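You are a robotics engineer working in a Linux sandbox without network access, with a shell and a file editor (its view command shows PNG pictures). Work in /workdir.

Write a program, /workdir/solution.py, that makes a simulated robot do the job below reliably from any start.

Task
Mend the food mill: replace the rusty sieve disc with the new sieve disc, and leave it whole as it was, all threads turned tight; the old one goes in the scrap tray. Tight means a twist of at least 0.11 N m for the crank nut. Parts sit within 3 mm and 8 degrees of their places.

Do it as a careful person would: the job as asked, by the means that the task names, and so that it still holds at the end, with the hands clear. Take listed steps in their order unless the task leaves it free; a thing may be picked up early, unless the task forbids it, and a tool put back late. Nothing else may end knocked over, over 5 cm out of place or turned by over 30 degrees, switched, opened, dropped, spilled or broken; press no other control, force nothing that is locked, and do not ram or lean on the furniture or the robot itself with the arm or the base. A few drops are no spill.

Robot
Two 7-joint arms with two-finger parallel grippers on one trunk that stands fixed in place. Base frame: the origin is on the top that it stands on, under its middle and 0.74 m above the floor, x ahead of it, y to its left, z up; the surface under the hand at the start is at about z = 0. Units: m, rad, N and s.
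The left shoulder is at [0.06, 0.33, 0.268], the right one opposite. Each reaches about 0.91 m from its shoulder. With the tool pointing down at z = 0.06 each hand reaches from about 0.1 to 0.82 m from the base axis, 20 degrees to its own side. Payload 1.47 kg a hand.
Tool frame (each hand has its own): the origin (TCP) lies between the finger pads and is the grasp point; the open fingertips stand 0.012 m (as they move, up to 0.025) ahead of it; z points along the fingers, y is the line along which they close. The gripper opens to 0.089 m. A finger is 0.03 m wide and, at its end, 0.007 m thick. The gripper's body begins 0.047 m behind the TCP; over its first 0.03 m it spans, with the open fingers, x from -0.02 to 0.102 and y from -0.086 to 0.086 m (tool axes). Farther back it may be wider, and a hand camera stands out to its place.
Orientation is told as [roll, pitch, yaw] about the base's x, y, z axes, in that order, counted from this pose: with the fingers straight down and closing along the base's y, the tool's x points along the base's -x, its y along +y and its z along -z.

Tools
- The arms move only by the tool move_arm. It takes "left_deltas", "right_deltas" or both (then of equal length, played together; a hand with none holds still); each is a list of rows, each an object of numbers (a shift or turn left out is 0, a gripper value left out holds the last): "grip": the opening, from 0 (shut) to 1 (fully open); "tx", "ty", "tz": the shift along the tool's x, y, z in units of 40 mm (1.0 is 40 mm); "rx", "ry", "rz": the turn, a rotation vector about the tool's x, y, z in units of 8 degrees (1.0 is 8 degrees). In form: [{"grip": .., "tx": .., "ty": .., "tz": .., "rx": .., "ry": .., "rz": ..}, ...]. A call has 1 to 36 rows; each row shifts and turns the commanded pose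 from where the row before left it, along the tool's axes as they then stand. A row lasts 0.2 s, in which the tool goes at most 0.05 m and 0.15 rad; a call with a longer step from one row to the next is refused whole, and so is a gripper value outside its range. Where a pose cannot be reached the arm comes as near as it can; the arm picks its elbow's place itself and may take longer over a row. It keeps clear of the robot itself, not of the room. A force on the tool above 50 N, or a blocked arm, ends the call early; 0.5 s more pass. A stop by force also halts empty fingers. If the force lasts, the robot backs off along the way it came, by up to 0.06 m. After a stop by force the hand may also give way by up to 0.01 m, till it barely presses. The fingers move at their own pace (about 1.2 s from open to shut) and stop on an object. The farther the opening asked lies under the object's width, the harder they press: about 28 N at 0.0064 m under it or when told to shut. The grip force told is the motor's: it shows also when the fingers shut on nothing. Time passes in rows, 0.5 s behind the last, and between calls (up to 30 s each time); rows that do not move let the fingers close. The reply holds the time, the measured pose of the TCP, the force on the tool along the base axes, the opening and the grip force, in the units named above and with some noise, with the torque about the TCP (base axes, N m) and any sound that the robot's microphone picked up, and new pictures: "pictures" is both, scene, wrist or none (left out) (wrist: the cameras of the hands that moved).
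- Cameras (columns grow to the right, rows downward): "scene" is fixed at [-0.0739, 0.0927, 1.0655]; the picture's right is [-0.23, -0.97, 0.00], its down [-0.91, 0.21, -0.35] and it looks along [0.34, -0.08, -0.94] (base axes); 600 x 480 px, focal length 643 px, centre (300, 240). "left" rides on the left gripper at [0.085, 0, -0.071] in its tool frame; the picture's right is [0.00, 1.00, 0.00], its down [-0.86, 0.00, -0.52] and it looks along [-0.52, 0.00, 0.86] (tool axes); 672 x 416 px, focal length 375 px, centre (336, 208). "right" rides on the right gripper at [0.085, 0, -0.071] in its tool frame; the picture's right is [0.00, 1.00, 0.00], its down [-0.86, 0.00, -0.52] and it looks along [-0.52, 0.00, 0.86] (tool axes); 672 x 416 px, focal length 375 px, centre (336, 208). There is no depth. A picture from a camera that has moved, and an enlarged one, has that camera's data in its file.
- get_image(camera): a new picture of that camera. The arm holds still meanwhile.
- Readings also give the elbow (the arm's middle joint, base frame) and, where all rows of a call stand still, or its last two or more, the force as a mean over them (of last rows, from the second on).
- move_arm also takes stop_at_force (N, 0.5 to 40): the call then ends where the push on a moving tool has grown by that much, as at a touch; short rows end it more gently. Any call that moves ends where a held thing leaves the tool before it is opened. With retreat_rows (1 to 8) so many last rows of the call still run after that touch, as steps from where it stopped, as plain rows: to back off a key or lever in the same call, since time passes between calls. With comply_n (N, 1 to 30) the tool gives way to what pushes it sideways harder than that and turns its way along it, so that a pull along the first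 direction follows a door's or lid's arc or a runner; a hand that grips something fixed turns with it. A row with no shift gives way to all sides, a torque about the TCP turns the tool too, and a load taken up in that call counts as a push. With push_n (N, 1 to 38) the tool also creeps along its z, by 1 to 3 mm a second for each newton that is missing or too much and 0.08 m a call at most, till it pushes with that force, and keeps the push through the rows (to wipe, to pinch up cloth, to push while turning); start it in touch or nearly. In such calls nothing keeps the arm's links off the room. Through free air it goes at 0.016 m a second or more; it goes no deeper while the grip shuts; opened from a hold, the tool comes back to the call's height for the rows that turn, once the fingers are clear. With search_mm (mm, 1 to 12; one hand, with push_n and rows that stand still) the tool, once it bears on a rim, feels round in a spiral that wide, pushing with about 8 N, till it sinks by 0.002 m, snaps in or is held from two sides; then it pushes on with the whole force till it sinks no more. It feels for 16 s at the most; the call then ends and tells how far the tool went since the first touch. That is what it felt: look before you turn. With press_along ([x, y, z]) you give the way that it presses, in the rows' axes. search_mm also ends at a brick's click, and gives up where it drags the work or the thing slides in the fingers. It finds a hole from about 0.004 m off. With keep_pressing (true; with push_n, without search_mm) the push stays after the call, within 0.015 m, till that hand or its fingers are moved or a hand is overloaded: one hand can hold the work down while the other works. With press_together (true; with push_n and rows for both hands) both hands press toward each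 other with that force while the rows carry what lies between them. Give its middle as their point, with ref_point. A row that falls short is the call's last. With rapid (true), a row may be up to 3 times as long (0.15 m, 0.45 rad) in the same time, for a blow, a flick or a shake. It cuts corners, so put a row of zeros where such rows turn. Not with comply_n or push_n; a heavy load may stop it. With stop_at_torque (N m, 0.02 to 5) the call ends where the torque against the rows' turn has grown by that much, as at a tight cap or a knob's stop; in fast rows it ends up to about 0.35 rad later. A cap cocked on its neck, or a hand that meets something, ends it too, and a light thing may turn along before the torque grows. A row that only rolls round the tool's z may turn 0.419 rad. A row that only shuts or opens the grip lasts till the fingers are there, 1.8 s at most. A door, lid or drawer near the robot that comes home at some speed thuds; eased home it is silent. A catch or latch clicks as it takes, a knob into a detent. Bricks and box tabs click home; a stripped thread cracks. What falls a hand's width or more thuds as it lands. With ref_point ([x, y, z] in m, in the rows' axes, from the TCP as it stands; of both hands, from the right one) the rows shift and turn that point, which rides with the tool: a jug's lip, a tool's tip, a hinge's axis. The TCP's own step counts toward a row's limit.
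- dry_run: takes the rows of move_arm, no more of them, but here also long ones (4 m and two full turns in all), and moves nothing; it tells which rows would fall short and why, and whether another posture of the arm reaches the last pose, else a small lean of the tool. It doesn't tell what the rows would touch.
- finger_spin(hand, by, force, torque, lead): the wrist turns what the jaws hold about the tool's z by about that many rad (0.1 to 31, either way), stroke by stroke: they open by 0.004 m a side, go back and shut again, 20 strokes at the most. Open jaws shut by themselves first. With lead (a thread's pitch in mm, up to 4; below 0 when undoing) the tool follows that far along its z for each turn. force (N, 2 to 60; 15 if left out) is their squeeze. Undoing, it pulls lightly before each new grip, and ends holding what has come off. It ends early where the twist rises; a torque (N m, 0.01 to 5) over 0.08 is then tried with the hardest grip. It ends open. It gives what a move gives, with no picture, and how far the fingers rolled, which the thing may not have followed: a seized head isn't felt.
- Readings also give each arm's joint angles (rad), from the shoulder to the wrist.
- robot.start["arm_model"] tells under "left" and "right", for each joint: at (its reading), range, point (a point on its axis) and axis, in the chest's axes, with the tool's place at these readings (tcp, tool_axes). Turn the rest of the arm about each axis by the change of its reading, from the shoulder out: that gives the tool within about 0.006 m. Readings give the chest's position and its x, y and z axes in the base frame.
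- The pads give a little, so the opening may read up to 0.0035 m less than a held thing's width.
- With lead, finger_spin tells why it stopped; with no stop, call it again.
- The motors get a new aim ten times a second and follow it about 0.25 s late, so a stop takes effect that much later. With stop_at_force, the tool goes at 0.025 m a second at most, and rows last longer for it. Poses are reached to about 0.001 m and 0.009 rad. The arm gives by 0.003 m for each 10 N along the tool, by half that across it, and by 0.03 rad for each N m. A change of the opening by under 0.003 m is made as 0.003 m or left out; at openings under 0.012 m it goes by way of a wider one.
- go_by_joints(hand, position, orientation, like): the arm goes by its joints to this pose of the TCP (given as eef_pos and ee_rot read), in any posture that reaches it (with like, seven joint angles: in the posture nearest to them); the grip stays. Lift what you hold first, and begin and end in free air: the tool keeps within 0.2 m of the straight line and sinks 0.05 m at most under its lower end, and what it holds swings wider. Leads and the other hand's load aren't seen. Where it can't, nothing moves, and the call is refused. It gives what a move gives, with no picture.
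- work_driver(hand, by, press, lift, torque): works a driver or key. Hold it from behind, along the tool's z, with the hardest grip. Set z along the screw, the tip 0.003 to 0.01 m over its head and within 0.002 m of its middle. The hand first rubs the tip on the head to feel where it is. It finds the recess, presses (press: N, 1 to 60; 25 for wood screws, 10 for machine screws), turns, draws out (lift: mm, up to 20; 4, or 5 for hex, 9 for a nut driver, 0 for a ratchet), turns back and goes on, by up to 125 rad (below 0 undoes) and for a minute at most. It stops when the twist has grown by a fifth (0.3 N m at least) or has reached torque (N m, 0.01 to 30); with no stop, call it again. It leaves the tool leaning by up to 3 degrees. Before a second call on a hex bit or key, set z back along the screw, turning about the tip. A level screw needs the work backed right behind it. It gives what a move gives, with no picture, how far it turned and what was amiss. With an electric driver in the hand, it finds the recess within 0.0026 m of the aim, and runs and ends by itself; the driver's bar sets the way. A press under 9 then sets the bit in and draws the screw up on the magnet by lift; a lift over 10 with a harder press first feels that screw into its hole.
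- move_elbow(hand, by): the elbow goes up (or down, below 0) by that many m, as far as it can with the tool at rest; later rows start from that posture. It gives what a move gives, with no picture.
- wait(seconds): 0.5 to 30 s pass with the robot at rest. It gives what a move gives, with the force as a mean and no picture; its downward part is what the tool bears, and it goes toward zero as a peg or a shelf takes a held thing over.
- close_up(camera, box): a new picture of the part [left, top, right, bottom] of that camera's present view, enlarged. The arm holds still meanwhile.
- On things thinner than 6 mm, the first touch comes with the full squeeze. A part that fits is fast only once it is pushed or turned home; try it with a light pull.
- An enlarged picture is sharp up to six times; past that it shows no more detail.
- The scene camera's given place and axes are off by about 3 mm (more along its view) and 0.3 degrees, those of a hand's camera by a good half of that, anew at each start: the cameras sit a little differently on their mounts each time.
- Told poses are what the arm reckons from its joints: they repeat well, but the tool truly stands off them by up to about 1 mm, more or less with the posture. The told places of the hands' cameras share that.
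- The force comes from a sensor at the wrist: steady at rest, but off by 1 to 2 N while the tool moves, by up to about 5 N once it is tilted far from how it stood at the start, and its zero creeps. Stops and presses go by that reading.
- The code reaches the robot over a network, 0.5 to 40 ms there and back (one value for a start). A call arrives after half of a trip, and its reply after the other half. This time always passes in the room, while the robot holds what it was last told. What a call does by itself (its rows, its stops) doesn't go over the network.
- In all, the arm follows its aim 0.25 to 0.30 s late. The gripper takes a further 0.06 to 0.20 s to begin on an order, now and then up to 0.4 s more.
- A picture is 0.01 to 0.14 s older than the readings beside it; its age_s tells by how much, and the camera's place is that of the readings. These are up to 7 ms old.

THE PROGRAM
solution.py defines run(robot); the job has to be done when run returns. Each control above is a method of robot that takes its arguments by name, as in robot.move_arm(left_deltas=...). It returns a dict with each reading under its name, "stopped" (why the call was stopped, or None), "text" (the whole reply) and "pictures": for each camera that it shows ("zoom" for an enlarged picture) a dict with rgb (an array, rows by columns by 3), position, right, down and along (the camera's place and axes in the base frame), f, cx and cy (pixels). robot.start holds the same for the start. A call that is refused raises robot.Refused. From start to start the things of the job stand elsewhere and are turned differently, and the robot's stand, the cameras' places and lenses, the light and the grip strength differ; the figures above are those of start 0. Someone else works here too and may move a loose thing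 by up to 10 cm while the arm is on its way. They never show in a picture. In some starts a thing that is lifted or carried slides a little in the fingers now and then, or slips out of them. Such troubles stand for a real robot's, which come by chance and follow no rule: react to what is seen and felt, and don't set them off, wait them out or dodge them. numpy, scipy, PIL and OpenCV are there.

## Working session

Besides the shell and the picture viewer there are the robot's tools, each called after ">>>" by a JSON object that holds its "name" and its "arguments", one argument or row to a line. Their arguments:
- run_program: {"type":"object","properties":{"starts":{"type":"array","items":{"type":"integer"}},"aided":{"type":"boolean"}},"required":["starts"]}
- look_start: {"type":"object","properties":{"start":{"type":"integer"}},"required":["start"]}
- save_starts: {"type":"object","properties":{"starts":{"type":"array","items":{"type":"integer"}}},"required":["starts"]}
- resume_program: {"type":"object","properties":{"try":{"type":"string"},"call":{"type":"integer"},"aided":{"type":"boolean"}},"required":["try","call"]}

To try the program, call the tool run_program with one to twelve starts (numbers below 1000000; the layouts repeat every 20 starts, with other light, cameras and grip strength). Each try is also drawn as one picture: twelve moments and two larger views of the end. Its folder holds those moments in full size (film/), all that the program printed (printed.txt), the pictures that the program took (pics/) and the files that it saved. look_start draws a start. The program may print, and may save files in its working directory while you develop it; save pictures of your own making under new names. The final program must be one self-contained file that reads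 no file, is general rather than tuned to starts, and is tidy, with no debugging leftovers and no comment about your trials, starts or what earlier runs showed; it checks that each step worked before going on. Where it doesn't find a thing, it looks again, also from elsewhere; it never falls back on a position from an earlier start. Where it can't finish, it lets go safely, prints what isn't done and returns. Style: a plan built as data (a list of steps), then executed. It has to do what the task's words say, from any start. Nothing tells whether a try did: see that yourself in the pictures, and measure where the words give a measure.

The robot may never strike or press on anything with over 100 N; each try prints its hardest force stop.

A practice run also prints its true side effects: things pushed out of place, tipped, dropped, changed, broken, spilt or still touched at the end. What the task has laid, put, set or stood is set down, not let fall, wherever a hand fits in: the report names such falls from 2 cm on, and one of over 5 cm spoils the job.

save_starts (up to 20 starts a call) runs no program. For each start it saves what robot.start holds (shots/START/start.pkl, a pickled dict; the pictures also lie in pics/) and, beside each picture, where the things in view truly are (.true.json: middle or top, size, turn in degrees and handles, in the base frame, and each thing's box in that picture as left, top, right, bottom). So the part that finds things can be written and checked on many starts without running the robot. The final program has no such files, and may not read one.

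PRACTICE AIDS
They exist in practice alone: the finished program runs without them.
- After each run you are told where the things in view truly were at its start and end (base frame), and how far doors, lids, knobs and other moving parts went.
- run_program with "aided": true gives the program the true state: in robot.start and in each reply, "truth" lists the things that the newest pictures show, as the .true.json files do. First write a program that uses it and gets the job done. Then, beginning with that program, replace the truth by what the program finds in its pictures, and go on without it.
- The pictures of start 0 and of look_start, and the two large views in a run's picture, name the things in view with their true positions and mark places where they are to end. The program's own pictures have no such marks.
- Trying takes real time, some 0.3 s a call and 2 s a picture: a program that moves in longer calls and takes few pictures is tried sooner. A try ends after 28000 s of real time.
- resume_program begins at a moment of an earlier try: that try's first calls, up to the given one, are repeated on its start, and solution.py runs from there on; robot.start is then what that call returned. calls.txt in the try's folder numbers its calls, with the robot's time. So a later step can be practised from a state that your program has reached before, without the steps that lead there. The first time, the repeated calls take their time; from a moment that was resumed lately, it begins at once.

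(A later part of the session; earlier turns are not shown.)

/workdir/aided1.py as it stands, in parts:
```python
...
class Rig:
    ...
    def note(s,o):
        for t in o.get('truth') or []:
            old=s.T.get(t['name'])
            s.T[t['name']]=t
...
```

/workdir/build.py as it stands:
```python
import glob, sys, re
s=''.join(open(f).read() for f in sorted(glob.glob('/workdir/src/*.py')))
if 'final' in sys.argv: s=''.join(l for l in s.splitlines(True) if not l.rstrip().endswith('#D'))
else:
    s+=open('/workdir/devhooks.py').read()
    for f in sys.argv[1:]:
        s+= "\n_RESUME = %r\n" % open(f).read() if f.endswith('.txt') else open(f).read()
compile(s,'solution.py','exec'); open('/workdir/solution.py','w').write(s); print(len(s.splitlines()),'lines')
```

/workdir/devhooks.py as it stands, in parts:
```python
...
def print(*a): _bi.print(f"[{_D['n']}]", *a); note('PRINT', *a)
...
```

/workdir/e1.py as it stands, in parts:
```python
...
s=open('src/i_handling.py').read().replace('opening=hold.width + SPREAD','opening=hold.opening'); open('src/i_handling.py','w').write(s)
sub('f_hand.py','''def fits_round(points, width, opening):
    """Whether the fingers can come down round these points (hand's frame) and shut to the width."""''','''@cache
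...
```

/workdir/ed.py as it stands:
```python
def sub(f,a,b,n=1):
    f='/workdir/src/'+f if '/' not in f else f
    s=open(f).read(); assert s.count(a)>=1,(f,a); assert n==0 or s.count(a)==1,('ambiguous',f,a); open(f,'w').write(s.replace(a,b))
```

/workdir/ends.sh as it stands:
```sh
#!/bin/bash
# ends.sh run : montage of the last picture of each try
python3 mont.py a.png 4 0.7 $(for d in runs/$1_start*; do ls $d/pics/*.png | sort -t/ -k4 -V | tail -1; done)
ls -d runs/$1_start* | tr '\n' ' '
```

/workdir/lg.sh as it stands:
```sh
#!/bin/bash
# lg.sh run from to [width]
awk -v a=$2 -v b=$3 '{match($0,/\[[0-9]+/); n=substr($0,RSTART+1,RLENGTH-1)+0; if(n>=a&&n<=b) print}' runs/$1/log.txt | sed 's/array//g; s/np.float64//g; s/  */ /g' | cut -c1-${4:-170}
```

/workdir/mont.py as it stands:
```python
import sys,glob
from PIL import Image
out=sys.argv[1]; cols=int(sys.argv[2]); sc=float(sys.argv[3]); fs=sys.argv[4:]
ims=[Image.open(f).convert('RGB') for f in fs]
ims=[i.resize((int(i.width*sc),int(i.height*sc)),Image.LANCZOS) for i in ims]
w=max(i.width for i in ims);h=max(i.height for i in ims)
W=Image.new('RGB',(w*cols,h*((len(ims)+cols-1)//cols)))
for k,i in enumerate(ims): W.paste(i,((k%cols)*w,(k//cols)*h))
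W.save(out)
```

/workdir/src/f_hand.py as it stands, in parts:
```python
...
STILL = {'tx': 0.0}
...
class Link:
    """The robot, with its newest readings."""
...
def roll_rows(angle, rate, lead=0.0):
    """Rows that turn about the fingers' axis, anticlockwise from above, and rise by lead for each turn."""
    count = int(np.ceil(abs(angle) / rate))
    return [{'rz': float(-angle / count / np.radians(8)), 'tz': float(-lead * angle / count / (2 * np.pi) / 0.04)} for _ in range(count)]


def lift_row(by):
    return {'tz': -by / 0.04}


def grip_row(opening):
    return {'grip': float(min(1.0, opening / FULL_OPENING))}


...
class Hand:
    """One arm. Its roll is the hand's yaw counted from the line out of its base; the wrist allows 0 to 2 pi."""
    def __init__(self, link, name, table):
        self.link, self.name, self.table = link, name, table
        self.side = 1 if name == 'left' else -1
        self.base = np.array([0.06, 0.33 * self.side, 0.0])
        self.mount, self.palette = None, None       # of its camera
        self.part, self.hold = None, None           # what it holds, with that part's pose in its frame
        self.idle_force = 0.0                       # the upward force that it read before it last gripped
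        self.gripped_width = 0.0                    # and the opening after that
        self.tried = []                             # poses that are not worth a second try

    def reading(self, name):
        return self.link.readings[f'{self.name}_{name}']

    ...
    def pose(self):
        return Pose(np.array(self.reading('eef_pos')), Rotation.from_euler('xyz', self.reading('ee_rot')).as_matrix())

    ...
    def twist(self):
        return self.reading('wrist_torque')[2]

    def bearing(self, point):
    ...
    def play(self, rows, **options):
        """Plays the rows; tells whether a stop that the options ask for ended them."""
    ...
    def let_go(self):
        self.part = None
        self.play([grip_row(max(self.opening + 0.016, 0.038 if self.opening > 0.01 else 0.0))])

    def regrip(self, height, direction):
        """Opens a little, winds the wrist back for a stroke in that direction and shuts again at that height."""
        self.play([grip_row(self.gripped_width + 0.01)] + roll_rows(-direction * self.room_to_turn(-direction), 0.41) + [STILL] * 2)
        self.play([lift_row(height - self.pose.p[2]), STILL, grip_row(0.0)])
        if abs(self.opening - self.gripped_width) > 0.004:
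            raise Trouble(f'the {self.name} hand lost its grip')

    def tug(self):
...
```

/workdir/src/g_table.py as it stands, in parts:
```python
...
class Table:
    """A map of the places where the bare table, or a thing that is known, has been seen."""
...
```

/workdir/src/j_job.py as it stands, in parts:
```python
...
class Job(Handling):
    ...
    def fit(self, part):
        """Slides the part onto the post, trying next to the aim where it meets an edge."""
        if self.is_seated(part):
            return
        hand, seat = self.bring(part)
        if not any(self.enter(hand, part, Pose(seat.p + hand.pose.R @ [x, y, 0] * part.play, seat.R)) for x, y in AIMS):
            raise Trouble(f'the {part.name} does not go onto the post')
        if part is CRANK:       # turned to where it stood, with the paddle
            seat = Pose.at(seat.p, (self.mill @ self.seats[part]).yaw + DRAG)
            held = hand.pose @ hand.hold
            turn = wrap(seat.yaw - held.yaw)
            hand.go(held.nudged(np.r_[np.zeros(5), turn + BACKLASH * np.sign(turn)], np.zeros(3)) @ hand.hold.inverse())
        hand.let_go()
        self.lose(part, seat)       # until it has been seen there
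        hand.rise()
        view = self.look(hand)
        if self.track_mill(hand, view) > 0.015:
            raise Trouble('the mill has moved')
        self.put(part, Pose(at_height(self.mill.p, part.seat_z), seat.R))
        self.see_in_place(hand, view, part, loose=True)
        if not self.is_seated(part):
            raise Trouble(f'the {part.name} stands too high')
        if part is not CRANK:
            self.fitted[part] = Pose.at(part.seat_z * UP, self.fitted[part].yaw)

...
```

```bash
cd /workdir; ./lg.sh 072_start17 715 765 130 | grep " do \|snug\|stroke"; for d in runs/06[1246]_* runs/073_*; do grep snug $d/log.txt | tail -1 | awk '{printf "%s ", $4}'; done; echo;  for d in runs/06[1246]_* runs/073_*; do grep -c snug $d/log.txt | awk '{printf "%s ", $1}'; done; echo; python3 yaws.py 073; ./ends.sh 073
```

```text
 [719 1768s] first stroke [ 0.2059 -0.0907 0.1161] [-1.9, -2.7, 2.8] 2.053
 [729 1785s] do 4.935 0.0 False [ 0.2066 -0.0918 0.1431] -0.07 0.0296 2.168
 [732 1796s] do 4.923 0.0 False [ 0.2061 -0.0919 0.1418] -0.05 0.0279 2.178
 [735 1805s] do 4.93 0.0 False [ 0.2065 -0.0923 0.1415] -0.06 0.0292 2.175
 [738 1814s] do 4.921 0.0 False [ 0.2065 -0.0918 0.1398] -0.06 0.0299 2.176
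 [741 1823s] do 4.923 0.0 False [ 0.2066 -0.092 0.1396] 0.0 0.0292 2.18
 [744 1837s] do 2.05 2.778 False [ 0.2066 -0.0921 0.1391] -0.03 0.0279 2.087
 [747 1850s] do 0.0 4.839 True [ 0.207 -0.0918 0.138 ] -0.1 0.0286 0.321
 [748 1852s] snug -0.05 0.0279 [0.6, -0.4, 4.1] [ 0.2066 -0.0921 0.138 ] -153.6674
 [749 1853s] snug -0.01 0.0279 [1.1, -0.3, 3.8] [ 0.2067 -0.0921 0.138 ] -156.131
 [750 1854s] snug 0.03 0.0279 [-0.1, -0.3, 4.2] [ 0.2067 -0.092 0.138 ] -158.8815
 [751 1855s] snug 0.04 0.0279 [0.0, -0.4, 4.1] [ 0.2067 -0.092 0.138 ] -161.2879
 [752 1856s] snug 0.08 0.0279 [0.7, -0.7, 4.2] [ 0.2067 -0.0921 0.138 ] -163.9809
 [753 1858s] snug 0.07 0.0279 [0.3, -0.6, 4.3] [ 0.2067 -0.0921 0.138 ] -166.2727
 [754 1859s] snug 0.11 0.0279 [0.4, -0.5, 4.1] [ 0.2068 -0.0921 0.138 ] -168.7937
 [755 1860s] snug 0.1 0.0279 [0.8, -0.4, 4.2] [ 0.2068 -0.0921 0.1379] -171.3148
 [756 1861s] snug 0.15 0.0279 [0.5, -0.5, 4.2] [ 0.2067 -0.0921 0.1379] -173.3775
 [757 1862s] snug 0.15 0.0279 [0.4, -0.2, 3.8] [ 0.2067 -0.0921 0.1379] -176.1848
 [758 1863s] snug 0.15 0.0279 [0.7, -0.3, 4.2] [ 0.2067 -0.0922 0.1379] -178.7057
 [759 1864s] snug 0.46 0.0275 [0.9, -0.7, 4.1] [ 0.2066 -0.0922 0.1379] 179.1064
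0.17 0.18 0.18 0.17 0.19 0.17 0.17 0.18 0.19 0.19 0.18 0.18 0.17 0.17 0.17 0.19 0.17 0.17 0.18 0.17 0.17 0.19 0.18 0.17 0.17 0.17 0.18 0.18 0.17 0.17 0.19 0.18 0.18 0.18 0.18 0.17 0.18 0.17 0.18 0.17 0.17 0.17 0.18 0.17 0.17 0.17 0.18 0.17 0.17 0.19 0.19 0.21 0.17 0.17 0.17 0.18 0.17 0.18 0.18 0.17 
5 5 5 30 3 3 5 6 7 6 5 5 3 12 4 6 4 6 4 5 5 6 4 5 6 5 5 6 2 12 4 7 5 7 7 5 4 6 1 6 4 3 11 5 2 7 7 7 6 5 21 5 9 6 6 6 6 5 5 5 
73_start448 paddle: +1 +5 +0 crank: +5 -1 | bowl (3, array([-3.,  2.,  0.]))
73_start449 paddle: +1 +6 +3 crank: +6 +1 | bowl (3, array([-3.,  1.,  0.]))
73_start450 paddle: +2 +3 +1 crank: +3 -1 | bowl (0, array([2., 1., 0.]))
73_start451 paddle: +1 +4 +1 crank: +4 -1 | bowl (-3, array([-3., -5.,  0.]))
73_start452 paddle: +1 +3 +2 crank: +3 +1 | bowl (-5, array([4., 2., 0.]))
73_start453 paddle: +1 +6 +4 crank: +6 +3 | bowl (0, array([-1.,  1.,  0.]))
73_start454 paddle: +2 +7 +2 crank: +7 +2 | bowl (-2, array([-1., -1.,  0.]))
73_start455 paddle: +1 +8 +4 crank: +8 +3 | bowl (1, array([ 1., -2.,  0.]))
73_start456 paddle: +0 +2 +1 crank: +2 -1 | bowl (4, array([-3., -2.,  0.]))
73_start457 paddle: +1 +4 +0 crank: +4 -3 | bowl (-2, array([-1.,  1.,  0.]))
73_start458 paddle: +1 +3 +0 crank: +3 -1 | bowl (1, array([ 0., -2.,  0.]))
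73_start459 paddle: +1 +8 +6 crank: +8 +4 | bowl (-2, array([ 0., -3.,  0.]))
runs/073_start448 runs/073_start449 runs/073_start450 runs/073_start451 runs/073_start452 runs/073_start453 runs/073_start454 runs/073_start455 runs/073_start456 runs/073_start457 runs/073_start458 runs/073_start459 
```

View /workdir/a.png

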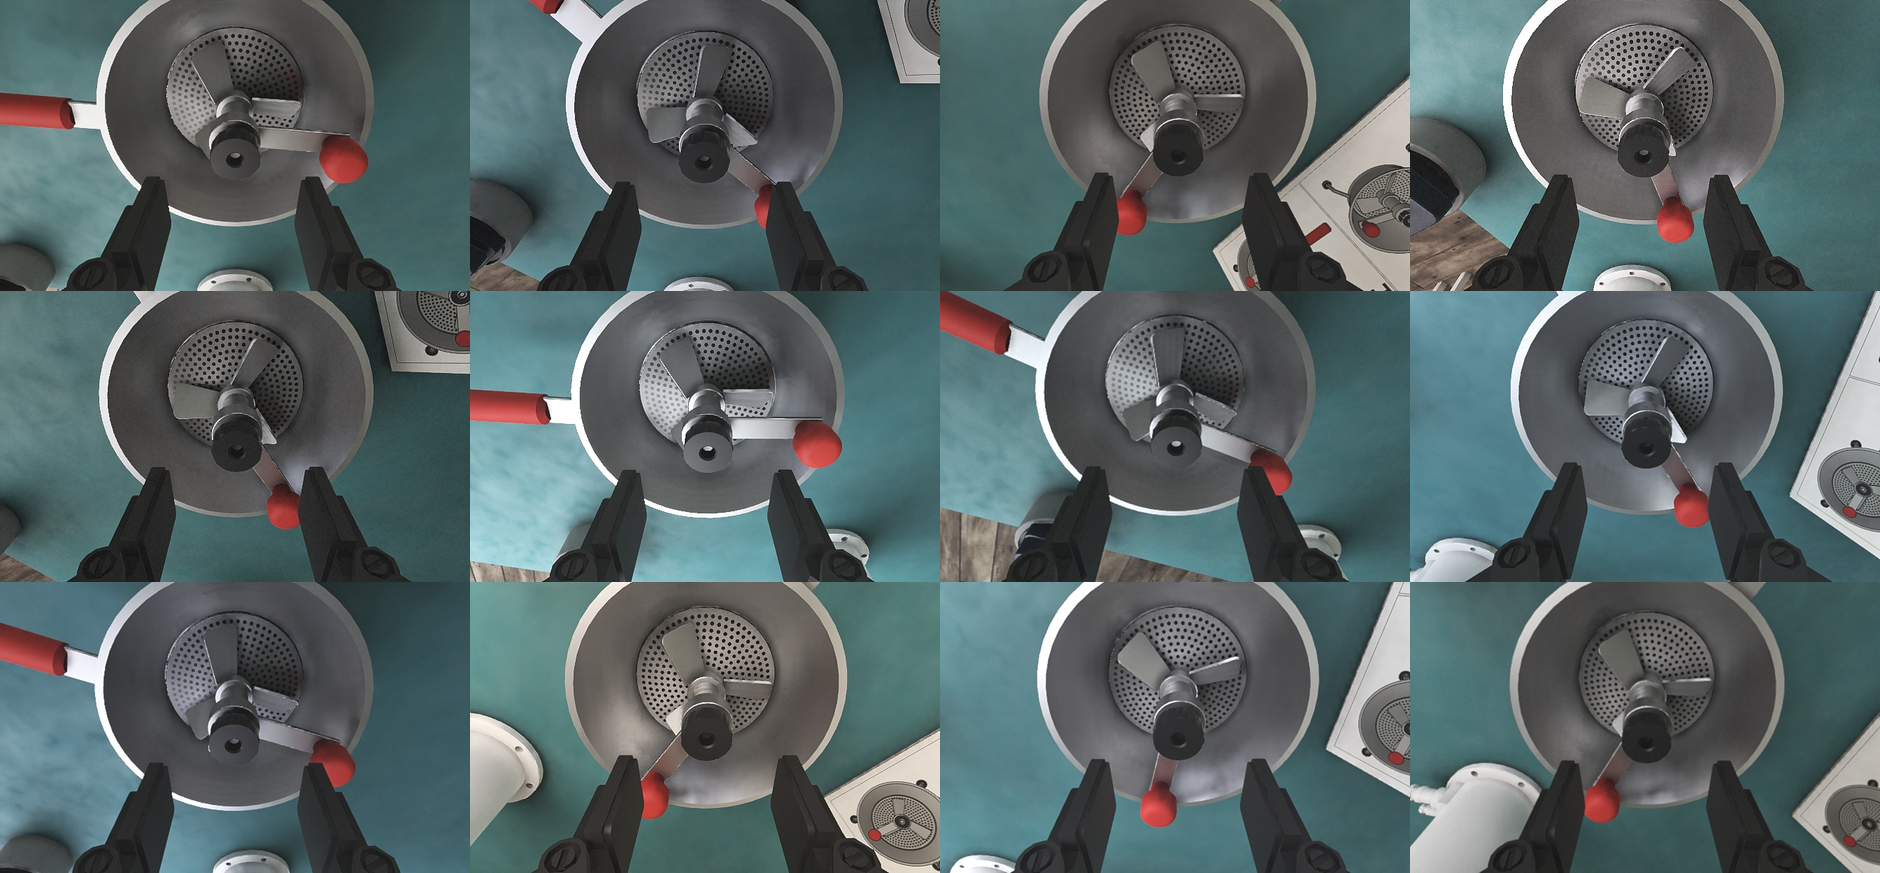

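```bash
cd /workdir; for d in runs/06[1246]_* runs/073_* runs/072_*; do grep " do " $d/log.txt | grep False | sed 's/.*\] \(-\?[0-9.]*\) 0.0[0-9]* -\?[0-9.]*$/\1/' | head -4 | awk -v d=$d '{s+=$1; n++} END {printf "%s:%.3f ", substr(d,15), s/n}'; done; echo
cat > xp2.py <<'E'

def run(robot):
    link = Link(robot); hand = Hand(link, 'right', Table())
    for rows in ([STILL] * 3, [lift_row(0.03)] + [STILL] * 3, roll_rows(1.5, 0.4) + [STILL] * 3, roll_rows(1.5, 0.4) + [STILL] * 3, [STILL] * 3):
        hand.play(rows); _bi.print(hand.opening, hand.reading('wrist_torque'), hand.reading('force'), hand.wrist)
E
python3 build.py xp2.py
```

```text
400:-0.002 401:0.000 402:0.005 403:0.043 404:0.028 405:-0.010 406:0.007 407:0.007 408:-0.005 409:0.000 410:0.010 411:-0.002 412:0.030 413:-0.005 414:0.018 415:0.017 416:0.020 417:-0.015 418:-0.017 419:-0.005 420:-0.013 421:0.030 422:-0.007 423:0.020 424:0.020 425:0.007 426:0.030 427:0.020 428:0.005 429:-0.003 430:0.015 431:-0.002 432:0.007 433:0.020 434:0.003 435:0.028 436:-0.025 437:-0.005 438:0.028 439:0.003 440:0.030 441:0.022 442:-0.010 443:0.015 444:0.030 445:-0.007 446:0.010 447:0.007 448:-0.005 449:0.020 450:0.002 451:0.010 452:-0.020 453:-0.018 454:0.003 455:0.033 456:0.007 457:0.013 458:0.022 459:-0.007 11:0.030 14:0.020 17:-0.060 2:0.018 5:0.017 7:-0.005 
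2361 lines
```

>>> {"name": "resume_program", "arguments": {
  "try": "runs/072_start17",
  "call": 760,
  "aided": true
}}

```text
start 17: the program ran to its end; ended at 1873 s after 5 calls; force stops 0; side effects: none; picture: runs/074_start17/film.png
truly, at the start (base frame, m): food mill bowl middle [0.205, -0.037, 0.059], turned -84.0 degrees; sieve disc middle [0.202, -0.295, 0.01], turned -111.0 degrees; mill paddle middle [0.202, -0.097, 0.07], turned -84.0 degrees; mill crank middle [0.205, -0.121, 0.11], turned -84.0 degrees; crank nut middle [0.202, -0.089, 0.117], turned -84.0 degrees; rusty sieve disc middle [0.202, -0.089, 0.042], turned -84.0 degrees; scrap tray inside top [0.25, 0.22, 0.004], turned -90.0 degrees; leaflet middle [0.549, 0.059, 0.133], turned -98.0 degrees
truly, at the end (base frame, m): food mill bowl middle [0.208, -0.04, 0.059], turned -84.0 degrees; sieve disc middle [0.202, -0.295, 0.01], turned -111.0 degrees; mill paddle middle [0.206, -0.1, 0.07], turned -84.0 degrees; mill crank middle [0.208, -0.124, 0.111], turned -86.0 degrees; crank nut middle [0.205, -0.092, 0.117], turned -68.0 degrees; rusty sieve disc middle [0.206, -0.092, 0.042], turned -84.0 degrees; scrap tray middle [0.25, 0.22, 0.01], turned -90.0 degrees; leaflet middle [0.549, 0.059, 0.133], turned -98.0 degrees
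0.0439 [0.01, 0.02, -0.04] [0.2, -0.2, 0.8] 0.784
0.0439 [0.01, 0.0, -0.03] [0.0, -0.1, 1.1] 0.784
0.0439 [0.02, 0.02, -0.06] [0.2, -0.1, 1.0] -0.532
0.0439 [0.02, 0.04, -0.03] [0.3, -0.2, 0.9] -1.869
0.0439 [0.0, 0.05, -0.03] [0.4, -0.1, 0.9] -1.869
```

```bash
cd /workdir; python3 - <<'E'
from ed import sub
sub('f_hand.py', """        self.gripped_width = 0.0                    # and the opening after that
""", """        self.gripped_width = 0.0                    # and the opening after that
        self.idle_twists = []                       # what it read with open fingers between its strokes
""")
sub('f_hand.py', """        return self.reading('wrist_torque')[2]
""", """        \"\"\"The torque about the upright, less the sensor's zero, which creeps.\"\"\"
        return self.reading('wrist_torque')[2] - np.mean(self.idle_twists[-5:] or 0.0)
""")
sub('f_hand.py', """ + [STILL] * 2)
        self.play([lift_row(height - self.pose.p[2]), STILL, grip_row(0.0)])
""", """ + [STILL] * 2)
        self.idle_twists.append(self.reading('wrist_torque')[2])
        note('idle twist', self.idle_twists[-1])  #D
        self.play([lift_row(height - self.pose.p[2]), STILL, grip_row(0.0)])
""")
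sub('j_job.py', """                hand.let_go()
                return
""", """                hand.let_go()
                for _ in range(4): hand.play([STILL] * 2); note('rest twist', hand.twist)  #D
                return
""")
E
python3 build.py
```

```text
2361 lines
```

>>> {"name": "run_program", "arguments": {
  "starts": [460,461,462,463,464,465,466,467,468,469,470,471],
  "aided": true
}}

```text
start 460: the program ran to its end; ended at 819 s after 411 calls; force stops 0; side effects: none; picture: runs/075_start460/film.png
truly, at the start (base frame, m): food mill bowl middle [0.265, -0.015, 0.059], turned -142.0 degrees; sieve disc middle [0.349, -0.301, 0.01], turned -163.0 degrees; mill paddle middle [0.212, -0.045, 0.07], turned -142.0 degrees; mill crank middle [0.193, -0.059, 0.11], turned -142.0 degrees; crank nut middle [0.219, -0.04, 0.117], turned -142.0 degrees; rusty sieve disc middle [0.219, -0.04, 0.042], turned -142.0 degrees; scrap tray inside top [0.3, 0.27, 0.004], turned -90.0 degrees; scrap tray middle [0.3, 0.27, 0.01], turned -90.0 degrees; leaflet middle [0.572, -0.148, 0.133], turned -88.0 degrees
truly, at the end (base frame, m): food mill bowl middle [0.264, -0.014, 0.059], turned -144.0 degrees; sieve disc middle [0.217, -0.038, 0.042], turned -93.0 degrees; mill paddle middle [0.211, -0.042, 0.07], turned -143.0 degrees; mill crank middle [0.192, -0.057, 0.11], turned -144.0 degrees; crank nut middle [0.217, -0.038, 0.117], turned -135.0 degrees; rusty sieve disc middle [0.3, 0.271, 0.014], turned -95.0 degrees; scrap tray inside top [0.3, 0.27, 0.004], turned -90.0 degrees
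[220] put the new disc in: the new sieve disc is not where it was expected
[411] The mill is mended.

start 461: the program ran to its end; ended at 651 s after 340 calls; force stops 0; side effects: none; picture: runs/075_start461/film.png
truly, at the start (base frame, m): food mill bowl middle [0.208, -0.015, 0.059], turned -85.0 degrees; sieve disc middle [0.336, -0.268, 0.01], turned 176.0 degrees; mill paddle middle [0.203, -0.075, 0.07], turned -85.0 degrees; mill crank middle [0.206, -0.099, 0.11], turned -85.0 degrees; crank nut middle [0.203, -0.066, 0.117], turned -85.0 degrees; rusty sieve disc middle [0.203, -0.066, 0.042], turned -85.0 degrees; scrap tray inside top [0.3, 0.27, 0.004], turned -90.0 degrees; leaflet middle [0.601, 0.019, 0.133], turned -109.0 degrees; scrap tray middle [0.3, 0.27, 0.01], turned -90.0 degrees
truly, at the end (base frame, m): food mill bowl middle [0.205, -0.015, 0.059], turned -87.0 degrees; sieve disc middle [0.199, -0.067, 0.042], turned -140.0 degrees; mill paddle middle [0.199, -0.074, 0.07], turned -86.0 degrees; mill crank middle [0.201, -0.098, 0.11], turned -87.0 degrees; crank nut middle [0.199, -0.066, 0.117], turned -20.0 degrees; rusty sieve disc middle [0.3, 0.272, 0.014], turned -39.0 degrees; scrap tray inside top [0.3, 0.27, 0.004], turned -90.0 degrees
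[340] The mill is mended.

start 462: the program ran to its end; ended at 1090 s after 535 calls; force stops 0; side effects: none; picture: runs/075_start462/film.png
truly, at the start (base frame, m): food mill bowl middle [0.318, -0.039, 0.059], turned -91.0 degrees; sieve disc middle [0.332, -0.313, 0.01], turned 16.0 degrees; mill paddle middle [0.309, -0.098, 0.07], turned -91.0 degrees; mill crank middle [0.309, -0.122, 0.11], turned -91.0 degrees; crank nut middle [0.309, -0.09, 0.117], turned -91.0 degrees; rusty sieve disc middle [0.309, -0.09, 0.042], turned -91.0 degrees; scrap tray inside top [0.25, 0.32, 0.004], turned -90.0 degrees; leaflet middle [0.592, -0.04, 0.133], turned -96.0 degrees; scrap tray middle [0.25, 0.32, 0.01], turned -90.0 degrees
truly, at the end (base frame, m): food mill bowl middle [0.317, -0.041, 0.059], turned -93.0 degrees; sieve disc middle [0.307, -0.091, 0.042], turned 67.0 degrees; mill paddle middle [0.307, -0.1, 0.07], turned -91.0 degrees; mill crank middle [0.306, -0.123, 0.11], turned -93.0 degrees; rusty sieve disc middle [0.251, 0.319, 0.014], turned 61.0 degrees; scrap tray inside top [0.25, 0.32, 0.004], turned -90.0 degrees
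[179] put the rusty disc in the scrap tray: the rusty sieve disc slipped out of the fingers
[289] SOUND thud
[289] put the crank back: the crank slipped out of the fingers
[347] put the crank back: the crank is not where it was expected
[368] SOUND thud
[368] put the crank back: the crank slipped out of the fingers
[430] put the crank back: the crank slipped out of the fingers
[535] The mill is mended.

start 463: the program ran to its end; ended at 1018 s after 482 calls; force stops 0; side effects: none; picture: runs/075_start463/film.png
truly, at the start (base frame, m): food mill bowl middle [0.247, -0.044, 0.059], turned -110.0 degrees; sieve disc middle [0.303, -0.353, 0.01], turned -136.0 degrees; mill paddle middle [0.219, -0.097, 0.07], turned -110.0 degrees; mill crank middle [0.211, -0.119, 0.11], turned -110.0 degrees; crank nut middle [0.222, -0.089, 0.117], turned -110.0 degrees; rusty sieve disc middle [0.222, -0.089, 0.042], turned -110.0 degrees; leaflet middle [0.608, -0.1, 0.133], turned -75.0 degrees
truly, at the end (base frame, m): food mill bowl middle [0.243, -0.043, 0.059], turned -110.0 degrees; sieve disc middle [0.218, -0.089, 0.042], turned -70.0 degrees; mill paddle middle [0.215, -0.096, 0.07], turned -111.0 degrees; mill crank middle [0.206, -0.118, 0.11], turned -113.0 degrees; crank nut middle [0.218, -0.089, 0.117], turned -141.0 degrees; rusty sieve disc middle [0.3, 0.271, 0.014], turned -67.0 degrees; scrap tray inside top [0.3, 0.27, 0.004], turned -90.0 degrees
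[113] lift the crank off and lay it aside: the crank slipped out of the fingers
[150] lift the crank off and lay it aside: the crank slipped out of the fingers
[340] SOUND thud
[340] put the crank back: the crank slipped out of the fingers
[482] The mill is mended.

start 464: the program ran to its end; ended at 1186 s after 557 calls; force stops 0; side effects: none; picture: runs/075_start464/film.png
truly, at the start (base frame, m): food mill bowl middle [0.317, 0.02, 0.059], turned -95.0 degrees; sieve disc middle [0.338, -0.249, 0.01], turned -3.0 degrees; mill paddle middle [0.303, -0.039, 0.07], turned -95.0 degrees; mill crank middle [0.301, -0.063, 0.11], turned -95.0 degrees; crank nut middle [0.304, -0.031, 0.117], turned -95.0 degrees; rusty sieve disc middle [0.304, -0.031, 0.042], turned -95.0 degrees; scrap tray inside top [0.3, 0.27, 0.004], turned -90.0 degrees; leaflet middle [0.592, -0.022, 0.133], turned -105.0 degrees; scrap tray middle [0.3, 0.27, 0.01], turned -90.0 degrees
truly, at the end (base frame, m): food mill bowl middle [0.312, 0.017, 0.059], turned -95.0 degrees; sieve disc middle [0.299, -0.033, 0.042], turned 22.0 degrees; mill paddle middle [0.299, -0.041, 0.07], turned -94.0 degrees; mill crank middle [0.297, -0.065, 0.111], turned -95.0 degrees; crank nut middle [0.299, -0.033, 0.117], turned 131.0 degrees; rusty sieve disc middle [0.3, 0.269, 0.014], turned 56.0 degrees; scrap tray inside top [0.3, 0.27, 0.004], turned -90.0 degrees
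[108] lift the crank off and lay it aside: the crank slipped out of the fingers
[408] put the new disc in: the new sieve disc slipped out of the fingers
[557] The mill is mended.

start 465: the program ran to its end; ended at 652 s after 331 calls; force stops 0; side effects: none; picture: runs/075_start465/film.png
truly, at the start (base frame, m): food mill bowl middle [0.38, -0.017, 0.059], turned -60.0 degrees; sieve disc middle [0.197, -0.311, 0.01], turned 17.0 degrees; mill paddle middle [0.402, -0.074, 0.07], turned -60.0 degrees; mill crank middle [0.414, -0.094, 0.11], turned -60.0 degrees; crank nut middle [0.398, -0.066, 0.117], turned -60.0 degrees; rusty sieve disc middle [0.398, -0.066, 0.042], turned -60.0 degrees; scrap tray middle [0.3, 0.27, 0.01], turned -90.0 degrees; leaflet middle [0.668, -0.004, 0.133], turned -89.0 degrees
truly, at the end (base frame, m): food mill bowl middle [0.378, -0.019, 0.059], turned -62.0 degrees; sieve disc middle [0.395, -0.069, 0.042], turned 50.0 degrees; mill paddle middle [0.399, -0.075, 0.07], turned -59.0 degrees; mill crank middle [0.411, -0.095, 0.11], turned -60.0 degrees; crank nut middle [0.395, -0.068, 0.117], turned 95.0 degrees; rusty sieve disc middle [0.3, 0.273, 0.014], turned -21.0 degrees; scrap tray inside top [0.3, 0.27, 0.004], turned -90.0 degrees
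[331] The mill is mended.

start 466: the program ran to its end; ended at 766 s after 401 calls; force stops 0; side effects: none; picture: runs/075_start466/film.png
truly, at the start (base frame, m): food mill bowl middle [0.342, -0.044, 0.059], turned -89.0 degrees; sieve disc middle [0.241, -0.284, 0.01], turned -93.0 degrees; mill paddle middle [0.334, -0.104, 0.07], turned -89.0 degrees; mill crank middle [0.335, -0.127, 0.11], turned -89.0 degrees; crank nut middle [0.334, -0.095, 0.117], turned -89.0 degrees; rusty sieve disc middle [0.334, -0.095, 0.042], turned -89.0 degrees; scrap tray inside top [0.3, 0.27, 0.004], turned -90.0 degrees; leaflet middle [0.621, -0.071, 0.133], turned -104.0 degrees; scrap tray middle [0.3, 0.27, 0.01], turned -90.0 degrees
truly, at the end (base frame, m): food mill bowl middle [0.344, -0.043, 0.059], turned -89.0 degrees; sieve disc middle [0.337, -0.095, 0.042], turned -64.0 degrees; rusty sieve disc middle [0.303, 0.269, 0.014], turned -9.0 degrees; scrap tray inside top [0.3, 0.27, 0.004], turned -90.0 degrees
[181] SOUND thud
[181] put the rusty disc in the scrap tray: the rusty sieve disc slipped out of the fingers
[401] The mill is mended.

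start 467: the program ran to its end; ended at 687 s after 357 calls; force stops 0; side effects: none; picture: runs/075_start467/film.png
truly, at the start (base frame, m): food mill bowl middle [0.304, 0.003, 0.059], turned -71.0 degrees; sieve disc middle [0.245, -0.293, 0.01], turned 118.0 degrees; mill paddle middle [0.316, -0.056, 0.07], turned -71.0 degrees; mill crank middle [0.324, -0.078, 0.11], turned -71.0 degrees; crank nut middle [0.313, -0.048, 0.117], turned -71.0 degrees; rusty sieve disc middle [0.313, -0.048, 0.042], turned -71.0 degrees; scrap tray inside top [0.3, 0.27, 0.004], turned -90.0 degrees; scrap tray middle [0.3, 0.27, 0.01], turned -90.0 degrees; leaflet middle [0.652, -0.005, 0.133], turned -95.0 degrees
truly, at the end (base frame, m): food mill bowl middle [0.302, 0.001, 0.059], turned -74.0 degrees; rusty sieve disc middle [0.3, 0.27, 0.014], turned -43.0 degrees; scrap tray inside top [0.3, 0.27, 0.004], turned -90.0 degrees
[205] put the new disc in: the new sieve disc slipped out of the fingers
[357] The mill is mended.

start 468: the program ran to its end; ended at 663 s after 343 calls; force stops 0; side effects: none; picture: runs/075_start468/film.png
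truly, at the start (base frame, m): food mill bowl middle [0.379, -0.146, 0.059], turned -75.0 degrees; sieve disc middle [0.209, -0.45, 0.01], turned -15.0 degrees; mill paddle middle [0.386, -0.206, 0.07], turned -75.0 degrees; mill crank middle [0.393, -0.228, 0.11], turned -75.0 degrees; crank nut middle [0.384, -0.197, 0.117], turned -75.0 degrees; rusty sieve disc middle [0.384, -0.197, 0.042], turned -75.0 degrees; leaflet middle [0.647, -0.24, 0.133], turned -89.0 degrees
truly, at the end (base frame, m): food mill bowl middle [0.377, -0.149, 0.059], turned -79.0 degrees; sieve disc middle [0.379, -0.201, 0.042], turned 45.0 degrees; mill paddle middle [0.381, -0.209, 0.07], turned -74.0 degrees; mill crank middle [0.388, -0.231, 0.11], turned -75.0 degrees; crank nut middle [0.379, -0.201, 0.117], turned 21.0 degrees; rusty sieve disc middle [0.3, 0.12, 0.014], turned -58.0 degrees; scrap tray inside top [0.3, 0.12, 0.004], turned -90.0 degrees
[159] put the rusty disc in the scrap tray: the rusty sieve disc slipped out of the fingers
[343] The mill is mended.

start 469: the program ran to its end; ended at 727 s after 367 calls; force stops 0; side effects: none; picture: runs/075_start469/film.png
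truly, at the start (base frame, m): food mill bowl middle [0.321, -0.017, 0.059], turned -90.0 degrees; sieve disc middle [0.227, -0.27, 0.01], turned -167.0 degrees; mill paddle middle [0.313, -0.077, 0.07], turned -90.0 degrees; mill crank middle [0.313, -0.1, 0.11], turned -90.0 degrees; crank nut middle [0.313, -0.068, 0.117], turned -90.0 degrees; rusty sieve disc middle [0.313, -0.068, 0.042], turned -90.0 degrees; scrap tray inside top [0.25, 0.32, 0.004], turned -90.0 degrees; leaflet middle [0.585, 0.006, 0.133], turned -99.0 degrees
truly, at the end (base frame, m): food mill bowl middle [0.322, -0.019, 0.059], turned -92.0 degrees; sieve disc middle [0.312, -0.07, 0.042], turned -140.0 degrees; mill paddle middle [0.312, -0.078, 0.07], turned -92.0 degrees; mill crank middle [0.311, -0.102, 0.11], turned -93.0 degrees; crank nut middle [0.312, -0.07, 0.117], turned -173.0 degrees; rusty sieve disc middle [0.25, 0.32, 0.014], turned -57.0 degrees; scrap tray inside top [0.25, 0.32, 0.004], turned -90.0 degrees
[294] start the crank nut on its thread: the crank nut is not where it was expected
[367] The mill is mended.

start 470: the program ran to its end; ended at 647 s after 329 calls; force stops 0; side effects: none; picture: runs/075_start470/film.png
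truly, at the start (base frame, m): food mill bowl middle [0.347, 0.112, 0.059], turned -95.0 degrees; sieve disc middle [0.162, -0.181, 0.01], turned -6.0 degrees; mill paddle middle [0.332, 0.053, 0.07], turned -95.0 degrees; mill crank middle [0.331, 0.03, 0.11], turned -95.0 degrees; crank nut middle [0.334, 0.062, 0.117], turned -95.0 degrees; rusty sieve disc middle [0.334, 0.062, 0.042], turned -95.0 degrees; scrap tray inside top [0.3, 0.37, 0.004], turned -90.0 degrees; scrap tray middle [0.3, 0.37, 0.01], turned -90.0 degrees; leaflet middle [0.615, 0.063, 0.133], turned -97.0 degrees
truly, at the end (base frame, m): food mill bowl middle [0.345, 0.111, 0.059], turned -99.0 degrees; sieve disc middle [0.329, 0.061, 0.042], turned -7.0 degrees; mill paddle middle [0.328, 0.053, 0.07], turned -97.0 degrees; mill crank middle [0.325, 0.03, 0.11], turned -99.0 degrees; crank nut middle [0.329, 0.061, 0.117], turned 140.0 degrees; rusty sieve disc middle [0.3, 0.37, 0.014], turned -42.0 degrees; scrap tray inside top [0.3, 0.37, 0.004], turned -90.0 degrees; scrap tray middle [0.3, 0.37, 0.01], turned -90.0 degrees
[329] The mill is mended.

start 471: the program ran to its end; ended at 635 s after 327 calls; force stops 0; side effects: none; picture: runs/075_start471/film.png
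truly, at the start (base frame, m): food mill bowl middle [0.263, 0.015, 0.059], turned -96.0 degrees; sieve disc middle [0.296, -0.238, 0.01], turned -105.0 degrees; mill paddle middle [0.248, -0.044, 0.07], turned -96.0 degrees; mill crank middle [0.246, -0.067, 0.11], turned -96.0 degrees; crank nut middle [0.249, -0.035, 0.117], turned -96.0 degrees; rusty sieve disc middle [0.249, -0.035, 0.042], turned -96.0 degrees; leaflet middle [0.646, 0.01, 0.133], turned -81.0 degrees; scrap tray middle [0.3, 0.27, 0.01], turned -90.0 degrees
truly, at the end (base frame, m): food mill bowl middle [0.261, 0.012, 0.059], turned -100.0 degrees; sieve disc middle [0.244, -0.037, 0.042], turned -59.0 degrees; mill paddle middle [0.243, -0.045, 0.07], turned -99.0 degrees; mill crank middle [0.24, -0.069, 0.111], turned -100.0 degrees; rusty sieve disc middle [0.3, 0.271, 0.014], turned -51.0 degrees; scrap tray inside top [0.3, 0.27, 0.004], turned -90.0 degrees
[327] The mill is mended.
```

```bash
cd /workdir && ls old && cp -r src old/src_v16 2>/dev/null; ls runs | tail -15; grep -h "snug\|rest twist\|idle twist" runs/075_*/log.txt | cut -c1-200 | head -80; python3 yaws.py 075
```

```text
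final_v1.py
final_v2.py
h_job.py
i_plan.py
lib0.py
src0
src_v1
src_v10
src_v11
src_v12
src_v13
src_v14
src_v15
src_v2
src_v3
src_v4
src_v5
src_v6
src_v7
src_v8
src_v9
t1.py
t2.py
t3.py
t4.py
t5.py
t6.py
tab.py
073_start458
073_start459
074_start17
075_start460
075_start461
075_start462
075_start463
075_start464
075_start465
075_start466
075_start467
075_start468
075_start469
075_start470
075_start471
  [38 78s] idle twist 0.0
  [45 91s] idle twist 0.0
  [51 102s] idle twist -0.01
  [57 114s] idle twist -0.01
  [63 126s] idle twist -0.01
  [69 138s] idle twist 0.0
  [75 150s] idle twist 0.0
  [82 163s] idle twist 0.0
  [370 713s] idle twist -0.01
  [373 723s] idle twist 0.0
  [376 732s] idle twist 0.0
  [379 742s] idle twist 0.01
  [382 751s] idle twist 0.0
  [385 761s] idle twist 0.0
  [388 774s] idle twist 0.0
  [391 783s] snug 0.088 0.0277 [-1.5, -2.2, 1.9] [ 0.218  -0.0368  0.1373] -145.0156
  [392 784s] snug 0.108 0.0277 [-1.3, -2.0, 1.6] [ 0.218  -0.0368  0.1373] -147.3074
  [393 786s] snug 0.128 0.0277 [-1.5, -1.6, 1.3] [ 0.2179 -0.0368  0.1373] -149.7139
  [394 787s] snug 0.148 0.0277 [-1.7, -1.5, 1.6] [ 0.2179 -0.0368  0.1373] -152.1776
  [395 788s] snug 0.158 0.0277 [-1.4, -1.5, 1.6] [ 0.2181 -0.0369  0.1372] -154.584
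  [396 789s] snug 0.188 0.0277 [-1.2, -1.6, 1.5] [ 0.2181 -0.0369  0.1372] -156.9905
  [398 792s] rest twist 0.008
  [399 792s] rest twist -0.002
  [400 794s] rest twist -0.002
  [401 794s] rest twist -0.002
  [41 80s] idle twist 0.0
  [48 93s] idle twist -0.01
  [54 105s] idle twist 0.01
  [60 116s] idle twist 0.01
  [67 130s] idle twist 0.01
  [74 143s] idle twist 0.0
  [81 156s] idle twist -0.01
  [297 533s] idle twist 0.0
  [300 542s] idle twist 0.0
  [303 553s] idle twist 0.0
  [306 563s] idle twist 0.0
  [309 572s] idle twist 0.0
  [312 583s] idle twist -0.01
  [316 606s] idle twist -0.01
  [319 617s] snug 0.064 0.0281 [-1.7, -1.4, 3.0] [ 0.1999 -0.0664  0.1361] -161.9179
  [320 618s] snug 0.064 0.0281 [-1.2, -1.8, 3.3] [ 0.1999 -0.0664  0.1361] -164.4389
  [321 619s] snug 0.104 0.0281 [-1.2, -1.5, 3.3] [ 0.1999 -0.0665  0.136 ] -167.0745
  [322 620s] snug 0.114 0.0281 [-1.8, -1.6, 3.5] [ 0.2    -0.0665  0.136 ] -169.4236
  [323 622s] snug 0.144 0.0281 [-1.5, -1.9, 3.2] [ 0.2    -0.0666  0.136 ] -172.0019
  [324 623s] snug 0.154 0.0281 [-0.7, -2.1, 3.3] [ 0.2    -0.0666  0.136 ] -174.2365
  [325 624s] snug 0.184 0.0281 [-0.9, -1.9, 3.2] [ 0.2    -0.0666  0.136 ] -176.5856
  [327 626s] rest twist 0.014
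  [328 627s] rest twist 0.004
  [329 628s] rest twist 0.004
  [330 629s] rest twist 0.004
  [43 82s] idle twist 0.01
  [49 94s] idle twist 0.01
  [55 106s] idle twist 0.0
  [61 117s] idle twist 0.01
  [67 131s] idle twist 0.01
  [73 142s] idle twist 0.01
  [80 156s] idle twist 0.01
  [494 982s] idle twist 0.02
  [497 992s] idle twist 0.03
  [500 1001s] idle twist 0.03
  [503 1010s] idle twist 0.02
  [506 1020s] idle twist 0.03
  [509 1032s] idle twist 0.03
  [513 1054s] idle twist 0.03
  [516 1062s] snug 0.102 0.0299 [-1.2, -1.1, 1.8] [ 0.3069 -0.0916  0.1358] -93.9079
  [517 1063s] snug 0.102 0.0299 [-0.9, -1.4, 2.1] [ 0.3069 -0.0916  0.1358] -96.5434
  [518 1064s] snug 0.142 0.0299 [-1.2, -1.7, 2.2] [ 0.3069 -0.0916  0.1358] -98.8926
  [519 1065s] snug 0.162 0.0299 [-1.2, -1.4, 2.2] [ 0.307  -0.0916  0.1358] -101.5282
  [520 1066s] snug 0.172 0.0299 [-1.0, -1.4, 2.5] [ 0.307  -0.0916  0.1358] -103.8774
  [522 1068s] rest twist 0.002
  [523 1069s] rest twist 0.002
  [524 1070s] rest twist 0.002
  [525 1071s] rest twist 0.002
  [40 78s] idle twist 0.0
  [47 91s] idle twist -0.01
  [53 102s] idle twist -0.01
  [59 116s] idle twist -0.01
  [65 127s] idle twist 0.0
  [71 139s] idle twist 0.0
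  [77 151s] idle twist 0.01
75_start460 paddle: +2 +4 +1 crank: +4 +0 | bowl (-2, array([-1.,  1.,  0.]))
75_start461 paddle: +1 +4 +1 crank: +4 +0 | bowl (-2, array([-3.,  0.,  0.]))
75_start462 paddle: +1 +4 +2 crank: +4 +0 | bowl (-2, array([-1., -2.,  0.]))
75_start463 paddle: +1 +2 -1 crank: +2 -3 | bowl (0, array([-4.,  1.,  0.]))
75_start464 paddle: -1 +4 +1 crank: +4 +0 | bowl (0, array([-5., -3.,  0.]))
75_start465 paddle: +0 +5 +3 crank: +4 +2 | bowl (-2, array([-2., -2.,  0.]))
75_start466 paddle: +1 +5 +5 crank: +5 +3 | bowl (0, array([2., 1., 0.]))
75_start467 paddle: +1 +3 +2 crank: +3 +1 | bowl (-3, array([-2., -2.,  0.]))
75_start468 paddle: +0 +8 +5 crank: +8 +4 | bowl (-4, array([-2., -3.,  0.]))
75_start469 paddle: +1 +3 +0 crank: +3 -1 | bowl (-2, array([ 1., -2.,  0.]))
75_start470 paddle: +2 +4 +2 crank: +4 +0 | bowl (-4, array([-2., -1.,  0.]))
75_start471 paddle: +1 +4 +1 crank: +4 +0 | bowl (-4, array([-2., -3.,  0.]))
```

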